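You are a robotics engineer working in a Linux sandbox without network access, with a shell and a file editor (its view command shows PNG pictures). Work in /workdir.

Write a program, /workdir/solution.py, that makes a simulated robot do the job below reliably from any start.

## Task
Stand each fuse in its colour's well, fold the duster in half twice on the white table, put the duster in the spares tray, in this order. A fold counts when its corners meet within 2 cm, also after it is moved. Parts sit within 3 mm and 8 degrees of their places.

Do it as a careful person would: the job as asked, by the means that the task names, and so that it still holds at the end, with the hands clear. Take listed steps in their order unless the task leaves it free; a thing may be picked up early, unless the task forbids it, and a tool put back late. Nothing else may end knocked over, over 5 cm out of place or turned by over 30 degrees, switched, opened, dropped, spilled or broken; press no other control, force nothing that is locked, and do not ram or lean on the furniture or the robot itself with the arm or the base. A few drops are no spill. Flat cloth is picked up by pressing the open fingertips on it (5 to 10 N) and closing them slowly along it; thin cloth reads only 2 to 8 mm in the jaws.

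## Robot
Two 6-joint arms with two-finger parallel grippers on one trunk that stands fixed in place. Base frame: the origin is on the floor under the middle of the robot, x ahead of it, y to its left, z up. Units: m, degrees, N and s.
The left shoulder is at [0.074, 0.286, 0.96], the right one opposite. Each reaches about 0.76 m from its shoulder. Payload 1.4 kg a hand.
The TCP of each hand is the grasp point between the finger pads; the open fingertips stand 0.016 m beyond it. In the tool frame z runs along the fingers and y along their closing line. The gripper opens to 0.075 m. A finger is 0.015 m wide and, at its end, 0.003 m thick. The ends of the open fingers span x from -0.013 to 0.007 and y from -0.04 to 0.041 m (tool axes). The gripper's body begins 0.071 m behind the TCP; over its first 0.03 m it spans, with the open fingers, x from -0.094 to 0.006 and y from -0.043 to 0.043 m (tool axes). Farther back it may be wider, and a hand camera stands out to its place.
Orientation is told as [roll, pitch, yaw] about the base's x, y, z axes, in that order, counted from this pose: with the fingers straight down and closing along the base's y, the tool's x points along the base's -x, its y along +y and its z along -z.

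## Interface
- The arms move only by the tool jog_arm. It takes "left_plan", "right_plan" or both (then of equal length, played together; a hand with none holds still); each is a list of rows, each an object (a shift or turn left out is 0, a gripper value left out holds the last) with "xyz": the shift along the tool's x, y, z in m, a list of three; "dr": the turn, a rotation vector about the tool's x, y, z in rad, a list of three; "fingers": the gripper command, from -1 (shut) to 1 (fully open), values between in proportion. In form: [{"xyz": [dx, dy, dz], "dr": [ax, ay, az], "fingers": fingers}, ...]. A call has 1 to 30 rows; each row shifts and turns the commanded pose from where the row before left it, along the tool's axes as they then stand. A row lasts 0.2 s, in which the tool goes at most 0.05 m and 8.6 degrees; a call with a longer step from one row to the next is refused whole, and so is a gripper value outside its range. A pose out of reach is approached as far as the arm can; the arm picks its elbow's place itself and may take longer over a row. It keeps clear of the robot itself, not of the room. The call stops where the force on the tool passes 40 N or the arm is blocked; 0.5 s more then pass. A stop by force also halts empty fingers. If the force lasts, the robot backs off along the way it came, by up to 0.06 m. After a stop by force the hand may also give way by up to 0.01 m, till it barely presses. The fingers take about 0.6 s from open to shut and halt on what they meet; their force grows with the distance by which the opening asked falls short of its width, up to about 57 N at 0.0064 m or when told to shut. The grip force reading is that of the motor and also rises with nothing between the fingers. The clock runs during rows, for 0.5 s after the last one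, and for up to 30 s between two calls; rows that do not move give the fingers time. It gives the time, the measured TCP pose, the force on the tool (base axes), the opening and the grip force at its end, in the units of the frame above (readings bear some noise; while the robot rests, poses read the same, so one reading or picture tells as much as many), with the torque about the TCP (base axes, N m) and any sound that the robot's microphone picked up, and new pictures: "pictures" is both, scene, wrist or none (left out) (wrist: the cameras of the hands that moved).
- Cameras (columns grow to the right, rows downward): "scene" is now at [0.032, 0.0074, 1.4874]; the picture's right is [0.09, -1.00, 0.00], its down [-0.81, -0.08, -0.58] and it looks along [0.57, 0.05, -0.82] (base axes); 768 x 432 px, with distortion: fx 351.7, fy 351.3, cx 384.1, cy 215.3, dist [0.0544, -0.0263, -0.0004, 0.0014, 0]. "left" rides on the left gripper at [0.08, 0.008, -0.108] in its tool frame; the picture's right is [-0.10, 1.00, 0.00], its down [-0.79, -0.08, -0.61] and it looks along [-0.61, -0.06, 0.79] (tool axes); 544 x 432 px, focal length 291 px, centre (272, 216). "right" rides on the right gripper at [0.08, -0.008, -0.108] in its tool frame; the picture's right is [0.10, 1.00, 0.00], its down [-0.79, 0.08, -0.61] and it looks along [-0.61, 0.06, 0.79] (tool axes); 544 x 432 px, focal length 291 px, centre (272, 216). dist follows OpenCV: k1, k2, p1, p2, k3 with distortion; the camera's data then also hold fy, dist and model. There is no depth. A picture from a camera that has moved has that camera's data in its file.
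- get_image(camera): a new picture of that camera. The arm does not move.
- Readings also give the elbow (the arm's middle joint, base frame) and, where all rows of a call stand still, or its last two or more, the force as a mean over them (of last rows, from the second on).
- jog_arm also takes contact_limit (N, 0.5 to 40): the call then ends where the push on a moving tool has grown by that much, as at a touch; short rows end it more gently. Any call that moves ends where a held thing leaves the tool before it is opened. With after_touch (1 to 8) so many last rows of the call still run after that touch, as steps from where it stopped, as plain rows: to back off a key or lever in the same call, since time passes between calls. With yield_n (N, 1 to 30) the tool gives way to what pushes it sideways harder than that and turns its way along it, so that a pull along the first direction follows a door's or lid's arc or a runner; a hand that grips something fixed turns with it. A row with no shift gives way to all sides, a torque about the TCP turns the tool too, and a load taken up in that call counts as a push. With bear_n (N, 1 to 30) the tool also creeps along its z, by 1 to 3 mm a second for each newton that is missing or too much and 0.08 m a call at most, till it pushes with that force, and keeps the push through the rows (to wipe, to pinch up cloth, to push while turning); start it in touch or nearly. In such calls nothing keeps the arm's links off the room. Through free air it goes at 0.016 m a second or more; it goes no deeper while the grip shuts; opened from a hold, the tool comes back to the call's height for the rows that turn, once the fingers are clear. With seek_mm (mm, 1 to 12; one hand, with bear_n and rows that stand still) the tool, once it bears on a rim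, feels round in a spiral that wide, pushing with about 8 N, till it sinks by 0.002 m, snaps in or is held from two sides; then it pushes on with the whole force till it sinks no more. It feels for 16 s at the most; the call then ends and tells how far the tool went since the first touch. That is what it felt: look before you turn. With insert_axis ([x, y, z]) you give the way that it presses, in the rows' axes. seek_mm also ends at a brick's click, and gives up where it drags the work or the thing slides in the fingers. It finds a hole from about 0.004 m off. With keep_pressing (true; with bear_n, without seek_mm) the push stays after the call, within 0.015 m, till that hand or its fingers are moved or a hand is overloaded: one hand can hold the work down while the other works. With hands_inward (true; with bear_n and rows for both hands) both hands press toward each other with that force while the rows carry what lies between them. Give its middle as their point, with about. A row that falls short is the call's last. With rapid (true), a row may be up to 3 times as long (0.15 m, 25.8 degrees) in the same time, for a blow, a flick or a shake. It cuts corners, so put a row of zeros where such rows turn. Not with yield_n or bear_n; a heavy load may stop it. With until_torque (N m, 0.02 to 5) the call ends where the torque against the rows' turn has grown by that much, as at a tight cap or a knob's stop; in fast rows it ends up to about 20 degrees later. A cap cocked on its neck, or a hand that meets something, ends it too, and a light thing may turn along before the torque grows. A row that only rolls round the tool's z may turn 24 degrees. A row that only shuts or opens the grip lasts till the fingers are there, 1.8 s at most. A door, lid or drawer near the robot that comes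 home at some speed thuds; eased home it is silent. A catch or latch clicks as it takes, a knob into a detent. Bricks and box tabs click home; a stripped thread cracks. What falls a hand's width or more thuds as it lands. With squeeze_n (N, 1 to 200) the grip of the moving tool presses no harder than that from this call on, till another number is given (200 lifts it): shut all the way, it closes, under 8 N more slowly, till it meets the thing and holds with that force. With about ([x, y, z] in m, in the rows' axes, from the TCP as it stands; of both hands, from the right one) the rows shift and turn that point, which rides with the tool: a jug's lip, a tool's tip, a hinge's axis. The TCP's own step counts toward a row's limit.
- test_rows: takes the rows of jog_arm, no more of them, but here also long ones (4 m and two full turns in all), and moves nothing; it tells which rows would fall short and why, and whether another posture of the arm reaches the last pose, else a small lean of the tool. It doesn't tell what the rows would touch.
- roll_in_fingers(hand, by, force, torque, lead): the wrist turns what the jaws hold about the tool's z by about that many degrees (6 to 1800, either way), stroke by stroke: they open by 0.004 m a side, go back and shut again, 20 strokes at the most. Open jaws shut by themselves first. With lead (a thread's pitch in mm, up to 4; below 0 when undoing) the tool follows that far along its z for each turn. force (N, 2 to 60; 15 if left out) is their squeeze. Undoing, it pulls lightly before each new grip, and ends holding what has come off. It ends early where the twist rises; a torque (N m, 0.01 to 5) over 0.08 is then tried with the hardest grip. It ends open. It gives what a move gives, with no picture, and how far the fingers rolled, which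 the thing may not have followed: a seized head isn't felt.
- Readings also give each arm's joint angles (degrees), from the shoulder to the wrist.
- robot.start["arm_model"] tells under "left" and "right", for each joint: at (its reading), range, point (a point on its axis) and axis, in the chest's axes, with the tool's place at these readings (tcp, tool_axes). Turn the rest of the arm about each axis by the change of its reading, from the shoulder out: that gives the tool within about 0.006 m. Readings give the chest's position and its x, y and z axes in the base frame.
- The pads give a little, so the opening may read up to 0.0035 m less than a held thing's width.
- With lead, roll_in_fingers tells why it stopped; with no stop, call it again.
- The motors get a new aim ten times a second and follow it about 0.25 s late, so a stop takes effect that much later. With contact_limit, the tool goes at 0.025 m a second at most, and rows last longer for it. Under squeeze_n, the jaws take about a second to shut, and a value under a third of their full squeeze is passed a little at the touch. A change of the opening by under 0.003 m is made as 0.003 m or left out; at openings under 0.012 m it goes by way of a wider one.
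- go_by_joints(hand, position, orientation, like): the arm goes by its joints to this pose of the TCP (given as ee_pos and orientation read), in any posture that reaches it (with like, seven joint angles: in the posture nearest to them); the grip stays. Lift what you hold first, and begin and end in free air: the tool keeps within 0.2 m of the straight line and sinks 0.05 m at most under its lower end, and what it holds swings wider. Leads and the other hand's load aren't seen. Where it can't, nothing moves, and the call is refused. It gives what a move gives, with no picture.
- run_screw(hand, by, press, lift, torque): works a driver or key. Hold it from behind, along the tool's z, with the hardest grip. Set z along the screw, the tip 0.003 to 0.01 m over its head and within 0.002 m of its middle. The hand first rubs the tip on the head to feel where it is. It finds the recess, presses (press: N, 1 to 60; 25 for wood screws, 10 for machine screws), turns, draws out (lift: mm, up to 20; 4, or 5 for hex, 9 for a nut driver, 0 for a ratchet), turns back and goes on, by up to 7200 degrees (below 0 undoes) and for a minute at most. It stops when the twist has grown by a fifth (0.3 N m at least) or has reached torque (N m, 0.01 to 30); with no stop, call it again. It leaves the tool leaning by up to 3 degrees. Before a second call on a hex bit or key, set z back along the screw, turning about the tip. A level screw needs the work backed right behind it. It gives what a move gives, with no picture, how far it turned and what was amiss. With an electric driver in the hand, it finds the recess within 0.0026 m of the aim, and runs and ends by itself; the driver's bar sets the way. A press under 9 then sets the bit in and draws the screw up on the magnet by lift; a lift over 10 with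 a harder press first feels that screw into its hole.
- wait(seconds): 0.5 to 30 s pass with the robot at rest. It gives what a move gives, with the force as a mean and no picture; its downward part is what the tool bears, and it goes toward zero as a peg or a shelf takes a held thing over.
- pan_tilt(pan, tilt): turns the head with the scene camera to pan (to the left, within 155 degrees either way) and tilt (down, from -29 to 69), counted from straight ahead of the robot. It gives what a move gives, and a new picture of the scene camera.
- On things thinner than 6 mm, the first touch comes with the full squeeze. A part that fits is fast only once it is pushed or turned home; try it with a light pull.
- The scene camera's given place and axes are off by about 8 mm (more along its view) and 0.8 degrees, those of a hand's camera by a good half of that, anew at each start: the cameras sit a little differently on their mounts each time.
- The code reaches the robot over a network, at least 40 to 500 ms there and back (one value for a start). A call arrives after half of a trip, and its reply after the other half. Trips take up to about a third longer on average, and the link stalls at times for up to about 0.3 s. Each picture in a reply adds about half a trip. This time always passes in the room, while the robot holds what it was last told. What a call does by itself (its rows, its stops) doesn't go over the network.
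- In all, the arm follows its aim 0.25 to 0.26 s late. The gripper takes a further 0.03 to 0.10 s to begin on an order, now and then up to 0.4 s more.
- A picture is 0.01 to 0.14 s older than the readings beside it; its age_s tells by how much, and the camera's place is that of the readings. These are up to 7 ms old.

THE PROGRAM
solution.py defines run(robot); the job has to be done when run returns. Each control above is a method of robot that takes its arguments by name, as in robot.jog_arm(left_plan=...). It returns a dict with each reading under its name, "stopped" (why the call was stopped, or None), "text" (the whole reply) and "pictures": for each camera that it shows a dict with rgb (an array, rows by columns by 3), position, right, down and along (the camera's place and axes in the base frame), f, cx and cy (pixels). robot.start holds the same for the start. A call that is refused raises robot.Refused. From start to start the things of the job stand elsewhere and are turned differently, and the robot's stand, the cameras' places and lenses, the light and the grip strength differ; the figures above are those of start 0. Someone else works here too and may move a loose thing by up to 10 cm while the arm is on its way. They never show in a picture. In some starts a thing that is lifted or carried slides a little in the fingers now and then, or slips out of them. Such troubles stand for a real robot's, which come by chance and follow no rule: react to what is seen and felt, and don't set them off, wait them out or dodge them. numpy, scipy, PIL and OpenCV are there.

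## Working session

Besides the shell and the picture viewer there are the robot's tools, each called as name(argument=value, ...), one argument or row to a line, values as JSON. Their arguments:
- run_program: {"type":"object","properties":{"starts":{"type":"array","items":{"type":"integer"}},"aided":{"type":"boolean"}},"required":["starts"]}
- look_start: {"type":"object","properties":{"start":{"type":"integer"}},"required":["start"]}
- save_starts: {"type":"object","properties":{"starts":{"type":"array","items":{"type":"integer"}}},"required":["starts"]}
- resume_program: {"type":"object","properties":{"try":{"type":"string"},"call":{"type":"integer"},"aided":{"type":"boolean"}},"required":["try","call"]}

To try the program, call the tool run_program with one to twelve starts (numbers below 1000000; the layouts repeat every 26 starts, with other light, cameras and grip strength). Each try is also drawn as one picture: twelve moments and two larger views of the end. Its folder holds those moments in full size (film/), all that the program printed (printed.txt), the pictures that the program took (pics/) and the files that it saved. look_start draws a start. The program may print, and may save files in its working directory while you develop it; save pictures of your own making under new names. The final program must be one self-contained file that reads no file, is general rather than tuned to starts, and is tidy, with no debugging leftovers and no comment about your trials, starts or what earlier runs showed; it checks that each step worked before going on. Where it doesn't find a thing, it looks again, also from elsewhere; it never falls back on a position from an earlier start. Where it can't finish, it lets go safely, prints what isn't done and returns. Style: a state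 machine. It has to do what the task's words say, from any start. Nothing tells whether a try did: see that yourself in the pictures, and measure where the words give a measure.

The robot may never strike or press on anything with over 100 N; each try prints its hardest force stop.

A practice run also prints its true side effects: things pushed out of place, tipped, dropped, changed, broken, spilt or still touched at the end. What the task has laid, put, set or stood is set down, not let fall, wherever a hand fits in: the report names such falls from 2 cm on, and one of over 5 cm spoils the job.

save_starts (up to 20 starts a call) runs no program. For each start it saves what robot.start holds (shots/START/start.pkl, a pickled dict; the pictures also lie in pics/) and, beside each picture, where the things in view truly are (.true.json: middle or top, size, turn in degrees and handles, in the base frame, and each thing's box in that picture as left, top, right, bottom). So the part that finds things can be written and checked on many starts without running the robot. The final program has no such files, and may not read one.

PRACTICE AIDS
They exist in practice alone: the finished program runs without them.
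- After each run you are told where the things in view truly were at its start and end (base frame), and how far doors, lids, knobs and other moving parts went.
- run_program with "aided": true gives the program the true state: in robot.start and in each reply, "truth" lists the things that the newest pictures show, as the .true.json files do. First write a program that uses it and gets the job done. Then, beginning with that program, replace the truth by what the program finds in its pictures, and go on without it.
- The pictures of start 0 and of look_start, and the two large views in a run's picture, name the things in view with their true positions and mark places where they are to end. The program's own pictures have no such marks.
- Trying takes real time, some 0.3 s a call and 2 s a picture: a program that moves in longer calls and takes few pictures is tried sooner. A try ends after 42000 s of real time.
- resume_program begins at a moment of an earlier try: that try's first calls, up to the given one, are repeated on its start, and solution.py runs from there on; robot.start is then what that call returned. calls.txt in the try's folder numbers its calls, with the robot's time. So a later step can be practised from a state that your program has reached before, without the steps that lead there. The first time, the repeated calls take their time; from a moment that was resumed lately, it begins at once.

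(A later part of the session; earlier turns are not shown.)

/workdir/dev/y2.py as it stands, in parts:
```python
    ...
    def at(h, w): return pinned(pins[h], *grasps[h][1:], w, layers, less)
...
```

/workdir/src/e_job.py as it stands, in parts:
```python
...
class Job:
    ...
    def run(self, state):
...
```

```bash
cd /workdir && cat dev/mock.py dev/off.py dev/sum.py
```

```text
"""Kinematic mock with a crude renderer: smoke test of solution.py (fuse part)."""
import sys,os,json,pickle
os.makedirs('/tmp/mock',exist_ok=True); os.chdir('/tmp/mock'); os.system('rm -f *')
exec(open('/workdir/solution.py').read())
S=int(sys.argv[1]); st=pickle.load(open(f'/workdir/shots/{S}/start.pkl','rb'))
T={t['name']:t for c in ('left','right','scene') for t in json.load(open(f'/workdir/shots/{S}/pics/000_{c}.true.json'))['things']}
tt=T['spares tray']; yaw=tt['yaw']+90
TR=Tray(at_level((np.array(tt['top'])-0.158*toward(yaw)) if 'top' in tt else np.array(tt['centre'])-0.127*toward(yaw),0.7622),yaw,COLOURS)
RGB=dict(green=(60,170,80),red=(210,55,55),blue=(65,110,230),yellow=(235,200,40),white=(235,235,235))
class Mock:
    class Refused(Exception): pass
    def __init__(s):
        s.p={h:np.array(st[h+'_ee_pos']) for h in HANDS}; s.R={h:axes_of(*st[h+'_orientation']) for h in HANDS}; s.w={h:0.075 for h in HANDS}; s.t=0; s.held=None; s.c={h:(s.p[h],s.R[h]) for h in HANDS}; s.a={}
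        s.cam={h:((np.array(st['pictures'][h]['position'])-s.p[h])@s.R[h], s.R[h].T@View(st['pictures'][h]).axes) for h in HANDS}
        s.F={c:Fuse(c,T[c+' spare fuse']['centre']) for c in COLOURS}; s.start=s.reply()
    def reply(s,**k):
        r={'clock':s.t,'stopped':None,'text':'','head pan, tilt':[0,55],**k}
        for h in HANDS: r.update({h+'_ee_pos':s.p[h].tolist(),h+'_orientation':Rotation.from_matrix(s.R[h]*[-1,1,-1]).as_euler('xyz',True).tolist(),h+'_grip_width':s.w[h],h+'_wrist_force':[0,0,0],h+'_gripper_force':40})
        return r
    def pan_tilt(s,**k): return s.reply()
    def wait(s,**k): return s.reply()
    def jog_arm(s,**k):
        for h in HANDS:
            rows=k.get(h+'_plan',[]); assert len(rows)<=30
            for row in rows:
                d,w=np.array(row.get('xyz',[0,0,0])),np.array(row.get('dr',[0,0,0])); assert np.linalg.norm(d)<=0.05 and np.linalg.norm(w)<0.15
                cp,cR=s.c[h]; s.c[h]=cp+cR@d,cR@turn(w); s.t+=0.2; q=np.radians(posture(h,*s.c[h])[0])
                s.a[h]=np.clip(s.a.get(h,q),q-1.15*Rig.PLAY,q+1.15*Rig.PLAY); s.p[h],s.R[h]=jointed(h,*s.c[h],s.a[h]-q)
                tip=s.p[h]+s.R[h]@[0.002,0,0.016]
                if tip[2]<0.741:
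                    _,J,P=posture(h,s.p[h],s.R[h]); lever=np.cross(J,tip-P)@UP; dq=lever/np.array([80,80,80,40,10,10.]); s.p[h],s.R[h]=jointed(h,s.p[h],s.R[h],dq*(0.741-tip[2])/(dq@lever))
                if not reachable(h,s.p[h],s.R[h],20): note('   unreachable',h,s.p[h],posture(h,s.p[h],s.R[h])[0].round())
                if 'fingers' in row:
                    s.w[h]=(row['fingers']+1)*0.0375
                    near=[f for f in s.F.values() if np.linalg.norm(f.top-s.p[h])<0.03]
                    if h=='right':
                        if s.w[h]<0.022 and near: f=near[0]; s.w[h]=0.021; s.held=(f.colour,(f.middle-s.p[h])@s.R[h],f.axis@s.R[h])
                        elif s.held: s.F[s.held[0]]=Fuse(s.held[0],at_level(s.F[s.held[0]].middle,0.773)); s.held=None
                if CLOTH and s.w[h]<0.004: s.w[h]=0.004
                if h=='right' and s.held: s.F[s.held[0]]=Fuse(s.held[0],s.p[h]+s.R[h]@s.held[1],s.R[h]@s.held[2])
        return s.reply()
    def get_image(s,camera):
        pic=dict(st['pictures'][camera])
        if camera!='scene':
            A=s.R[camera]@s.cam[camera][1]; pic.update(position=s.p[camera]+s.R[camera]@s.cam[camera][0],right=A[:,0],down=A[:,1],along=A[:,2])
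        v=View(pic); Z=3; im=np.full((v.rgb.shape[0]*Z,v.rgb.shape[1]*Z,3),185,np.uint8)
        def poly(P,c):
            if (((P-v.position)@v.axes)[:,2]>0.01).all(): cv2.fillConvexPoly(im,cv2.convexHull(np.int32((v.project(P)*Z+1)*16)),c,8,4)
        poly(np.array([TR.point(a,b,WELL_TOP) for a in (-.033,.287) for b in (-.128,.128)]),(65,65,72))
        for c in COLOURS: poly(TR.well(c)+circle(RING_RADIUS)[0],RGB[c]); poly(TR.well(c)+circle(WELL_RADIUS)[0],(20,20,20))
        for f in sorted(s.F.values(),key=lambda f:-np.linalg.norm(f.middle-v.position)):
            sp=f.spokes(v,np.linspace(0,6.283,30)); low=max(-0.029,0.7622-f.middle[2]) if TR.clearance(f.middle)<0 else -0.029
            for a,b,c in ((-0.029,-0.017,(120,)*3),(-0.017,0.017,RGB[f.colour]),(0.017,0.029,(120,)*3),(0.029,0.029,(150,)*3)):
                if b>low: poly(np.concatenate([f.middle+z*f.axis+FUSE_RADIUS*sp for z in (max(a,low),b)]),c)
            poly(f.top+FUSE_DOT*sp,RGB[f.colour])
        if CLOTH:
            P=cloth(); [poly(np.array([P[0]+(P[1]-P[0])*(i+a)/8+(P[3]-P[0])*(j+b)/8 for a in (0,1) for b in (0,1)]),(235,130,40)) for i in range(8) for j in range(8)]; TRUTH['duster']=dict(own_corners=P.tolist(),top_z=0.75)
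        if camera!='scene':
            for side in (-1,1): poly(s.p[camera]+np.array([[.0046,side*(s.w[camera]/2+.0023),.0158],[0.0046,side*s.w[camera]/2,-.05],[0.0046,side*(s.w[camera]/2+.03),-.05]])@s.R[camera].T,(35,35,35))
        pic['rgb']=cv2.resize(im,None,fx=1/Z,fy=1/Z,interpolation=cv2.INTER_AREA)
        return s.reply(pictures={camera:pic})
CLOTH=len(sys.argv)>2
_init=Job.__init__
def init(self,robot): global JOB; JOB=self; _init(self,robot)
Job.__init__=init
def cloth():
    states=[l.split()[1] for l in open('states.txt')]
    def rect(d,r,l): o,b=JOB.bench if isinstance(JOB.bench,tuple) else (JOB.bench.origin,JOB.bench.yaw); return np.array([o+x*toward(b)+y*toward(b+90) for x,y in ((0,l),(0,r),(d,r),(d,l))])
    if any(x in states for x in ('third',)): return rect(0.18,-0.09,0.085)
    if any(x in states for x in ('fold2',)): return rect(0.18,-0.09,0.085)[[0,2,1,0]] if 0 else rect(0.18,-0.09,0.085)
    if any(x in states for x in ('second',)): return rect(0.18,-0.185,0.185)
    if any(x in states for x in ('first',)): return rect(0.37,-0.185,0.185)
    o=TR.point(0.13,0.51); return np.array([o+0.11*toward(a) for a in (60,150,240,330)])
t=time.time(); run(Mock()); print('time',time.time()-t)
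"""offline helpers: load(run) -> states, log; view(n,cam)"""
import glob,sys,pickle
_src=''.join(open(f).read() for f in sorted(glob.glob('/workdir/src/[a-y]_*.py')))+open('/workdir/dev/wrap.py').read()
exec(_src)
def note(*a): print(*[_fmt(x) for x in a])
class Run:
    def __init__(s,name):
        s.d=glob.glob(f'/workdir/runs/{name}*')[0] if not glob.glob(f'/workdir/runs/{name}') else f'/workdir/runs/{name}'
        s.L=pickle.load(open(s.d+'/log.pkl','rb')); s.S=[(int(a),b,c) for a,b,c in (l.split()[:3] for l in open(s.d+'/states.txt'))]
    def job(s,n):
        row=[x for x in s.S if x[0]<=n][-1]; _,saved,rig=_load(row[2]); j=Job.__new__(Job); j.__dict__.update(saved); j.rig=Rig.__new__(Rig); j.rig.__dict__.update(rig)
        j.rig.reply={}
        for k in sorted(s.L):
            if k<=n: j.rig.reply.update(s.L[k][2])
        return j
    def view(s,n,j=None):
        j=j or s.job(n); (c,p),=s.L[n][2]['pictures'].items(); v=View(dict(p,rgb=cv2.imread(f'{s.d}/p{n:03d}{c[0]}.png')[:,:,::-1].copy()))
        return v.moved(j.rig.head_errors[:3],j.rig.head_errors[3:]) if c=='scene' else j.rig.models[c].true_view(v,*j.rig.reading(c))
    def at(s,state): return [a for a,b,c in s.S if b==state]
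    def truth(s,n,name):
        return next((t for k in sorted(s.L,reverse=True) if k<=n for t in s.L[k][2].get('truth') or [] if t['name']==name),None)
def crop(v,centre,half,zoom,points=(),colour=(255,0,255)):
    x,y=np.round(v.project(centre)).astype(int); pad=np.pad(v.rgb,((300,300),(300,300),(0,0)))
    im=cv2.resize(pad[y-half+300:y+half+300,x-half+300:x+half+300,::-1],None,fx=zoom,fy=zoom,interpolation=cv2.INTER_CUBIC)
    for p in (v.project(np.array(points)) if len(points) else []): cv2.circle(im,tuple(np.int32(((p-[x-half,y-half]+0.5)*zoom-0.5)*16)),20,colour,-1,16,4)
    return im
def sheet(ims,cols,name='/tmp/a.png'):
    H=max(i.shape[0] for i in ims); W=max(i.shape[1] for i in ims); ims=[np.pad(i,((0,H-i.shape[0]),(0,W-i.shape[1]),(0,0))) for i in ims]
    ims+= [0*ims[0]]*(-len(ims)%cols); cv2.imwrite(name,np.vstack([np.hstack(ims[i:i+cols]) for i in range(0,len(ims),cols)]))
def planimg(o,corners=(),size=420,pts=()):
    im=o.rgb[:,:,::-1].copy(); im[~o.seen]=0
    c=o.plan.cells(o.rim) if len(o.rim) else np.array([[0,0],[100,100.]]); lo=c.min(0); hi=c.max(0); mid=(lo+hi)/2; h=max(hi-lo)/2+12; k=size/(2*h)
    M=np.array([[0,-k,k*(mid[1]+h)],[-k,0,k*(mid[0]+h)]]); im=cv2.warpAffine(im,M,(size,size),flags=cv2.INTER_CUBIC)
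    f=lambda p: tuple(np.int32(np.round(M@[*o.plan.cells(p),1])))
    for p in o.rim[::2]: cv2.circle(im,f(p),0,(0,255,0),-1)
    for q in corners:
        cv2.line(im,f(q.tip),f(q.inside(0.02)),(255,0,0),1,16); cv2.putText(im,'%.2f'%q.plainness,tuple(np.clip(f(q.inside(-0.008)),12,size-35)),0,0.45,(255,0,0),1,16)
    for p in pts: cv2.circle(im,f(np.array(p)),3,(255,0,255),-1)
    return im
"""sum.py RUN : one compact line per start"""
import sys,re,glob
for d in sorted(glob.glob(f'/workdir/runs/{sys.argv[1]}_*'),key=lambda d:(int(d.split('start')[1])%int(sys.argv[2]),d)):
    out=[]; on=False
    for l in open(d+'/trace.txt'):
        m=re.match(r'#\d+ t=\d+ (\w+)',l)
        if m:
            on=on or m[1]==(sys.argv[3] if len(sys.argv)>3 else 'first')
            if on: out.append('|'+m[1])
        if not on: continue
        if l.startswith('   closed'): out+=[h[0].upper()+w for h,w in re.findall(r'\((\w+), \[.*?w, ([-\d.]+)',l)]
        if 'in jaws' in l: out.append('j'+l.split()[-1][:-1])
        if 'corner None' in l or 'corner not' in l: out.append('?')
        if ' ! ' in l: out.append('!'+l.split(' ! ')[1][:28].strip())
        m=re.match(r'TRUTH (FOLD1|FOLD2|up|END).*3-0 (\[.*?\]) 2-1 (\[.*?\]) 0-1 (\[.*?\]) spread (\d+)',l)
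        if m: out+= [m[2],m[3]] if m[1]=='FOLD1' else ['up'+m[3]] if m[1]=='up' else [m[2],m[3],m[4],'S='+m[5]]
    print(d.split('start')[1],' '.join(out))
```

```bash
cd /workdir && grep -c least_lean src/*.py; for s in 53 56 57 64 70 84; do sed -n '/survey_duster/,/TRUTH flat/p' runs/036_start$s/trace.txt | tr -s ' ' | grep -E "axes|corner|closed|yaws|flat|!" | sed 's/ top.*//; s/, Fz[^)]*//g' | cut -c1-130 | tr '\n' ';' ; echo; done; for r in 034 035 036; do for d in runs/${r}_*; do sed -n '/survey_duster/,/ spread$/p' $d/trace.txt | grep -c closed | tr '\n' ' '; done; done; python - <<'E'
import subprocess,cv2,numpy as np
rows=[]
for pat,offs in (('TRUTH flat','-1'),('TRUTH up','-1')):
    subprocess.run(['python','dev/at.py','036',pat,offs,'5','1.1','200,30,480,290','64','84','57','70','56'],capture_output=True)
    rows.append(cv2.imread('/tmp/a.png'))
cv2.imwrite('/tmp/a.png',np.vstack(rows))
E
```

```text
src/a_geom.py:1
src/b_vision.py:0
src/c_rig.py:0
src/d_cloth_vision.py:0
src/e_job.py:0
src/f_cloth_job.py:0
src/z_main.py:0
 axes left -10 10 wanted -11.38; axes right 25 24 wanted -152.5; corner [0.5735 0.3022 0.7404] 76.22 0.912 moved [-11.6 -11.5 0]; corner [0.4542 0.0891 0.7404] -151.7 0.7512 moved [-4.8 3.1 0]; closed (left, [564.2 274.1 -2.6], w, 2.4) (right, [470.1 106.6 0.4], w, 2.4);yaws {left: -41.22, right: 131.7};TRUTH flat [[308 395 3] [311 29 2] [679 14 1] [678 368 4]];
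 axes left -10 0 wanted -9.256; axes right 30 24 wanted -148.9; corner [0.5227 0.3388 0.7405] 78.31 0.8928 moved [-18.7 -10.2 0]; corner [0.4138 0.1169 0.7405] -148 0.8501 moved [-12.5 0.4 0]; closed (left, [514.8 314.3 -1.1], w, 2.3) (right, [429.6 134.9 -3.9], w, 2.3);yaws {left: -43.31, right: 133};TRUTH flat [[311 377 2] [331 10 2] [697 8 5] [681 365 1]];
 axes left -15 6 wanted -14.7; axes right 25 16 wanted -154.1; corner [0.5541 0.281 0.7395] 74.16 0.8932 moved [-16.2 -5.6 0]; corner [0.4233 0.0624 0.7395] -152.8 0.8152 moved [-12.3 -1.7 0]; closed (left, [546 256.8 -2.8], w, 2.6) (right, [438.8 77.2 -5.8], w, 2.3);yaws {left: -44.16, right: 132.8};TRUTH flat [[336 391 2] [338 22 2] [697 11 8] [704 347 4]];
 axes left -10 0 wanted -10.14; axes right 30 28 wanted -149.7; corner [0.518 0.3762 0.7395] 77.12 0.8835 moved [-13.4 -3.8 0]; corner [0.4034 0.1565 0.7395] -150 0.7675 moved [-8.6 4.3 0]; closed (left, [511.2 352.1 -3.5], w, 2.4) (right, [419.2 174.7 -1.8], w, 2.5);yaws {left: -42.12, right: 135};TRUTH flat [[345 396 2] [354 27 2] [683 1 1] [684 350 1]];
 axes left -5 0 wanted -7.507; axes right 35 24 wanted -146.9; corner [0.5042 0.3688 0.7443] 80.27 0.8636 moved [-10.7 4.8 0]; corner [0.407 0.1415 0.7443] -147.4 0.8039 moved [-0.7 7.9 0]; closed (left, [497.6 344.5 -4.9], w, 2.3) (right, [428.2 162.4 2.2], w, 2.5);yaws {left: -40.27, right: 137.4};TRUTH flat [[333 377 2] [365 7 2] [675 -14 1] [704 345 2]];
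 axes left -15 6 wanted -16.72; axes right 25 16 wanted -154.9; corner [0.5527 0.2783 0.7451] 71.6 0.891 moved [-18.1 -6.4 0]; corner [0.4229 0.0633 0.7451] -154 0.8175 moved [-6.4 -1.8 0]; closed (left, [541.6 252.4 -7.3], w, 2.6) (right, [440.4 76.4 -2.3], w, 2.2);yaws {left: -41.6, right: 134};TRUTH flat [[333 392 2] [324 25 2] [687 -4 2] [701 348 3]];
1 1 1 1 1 1 1 1 1 1 1 1 1 1 1 1 1 1 1 1 1 1 1 1 1 1 1 1 1 1 1 1 1 1 1 1 
```

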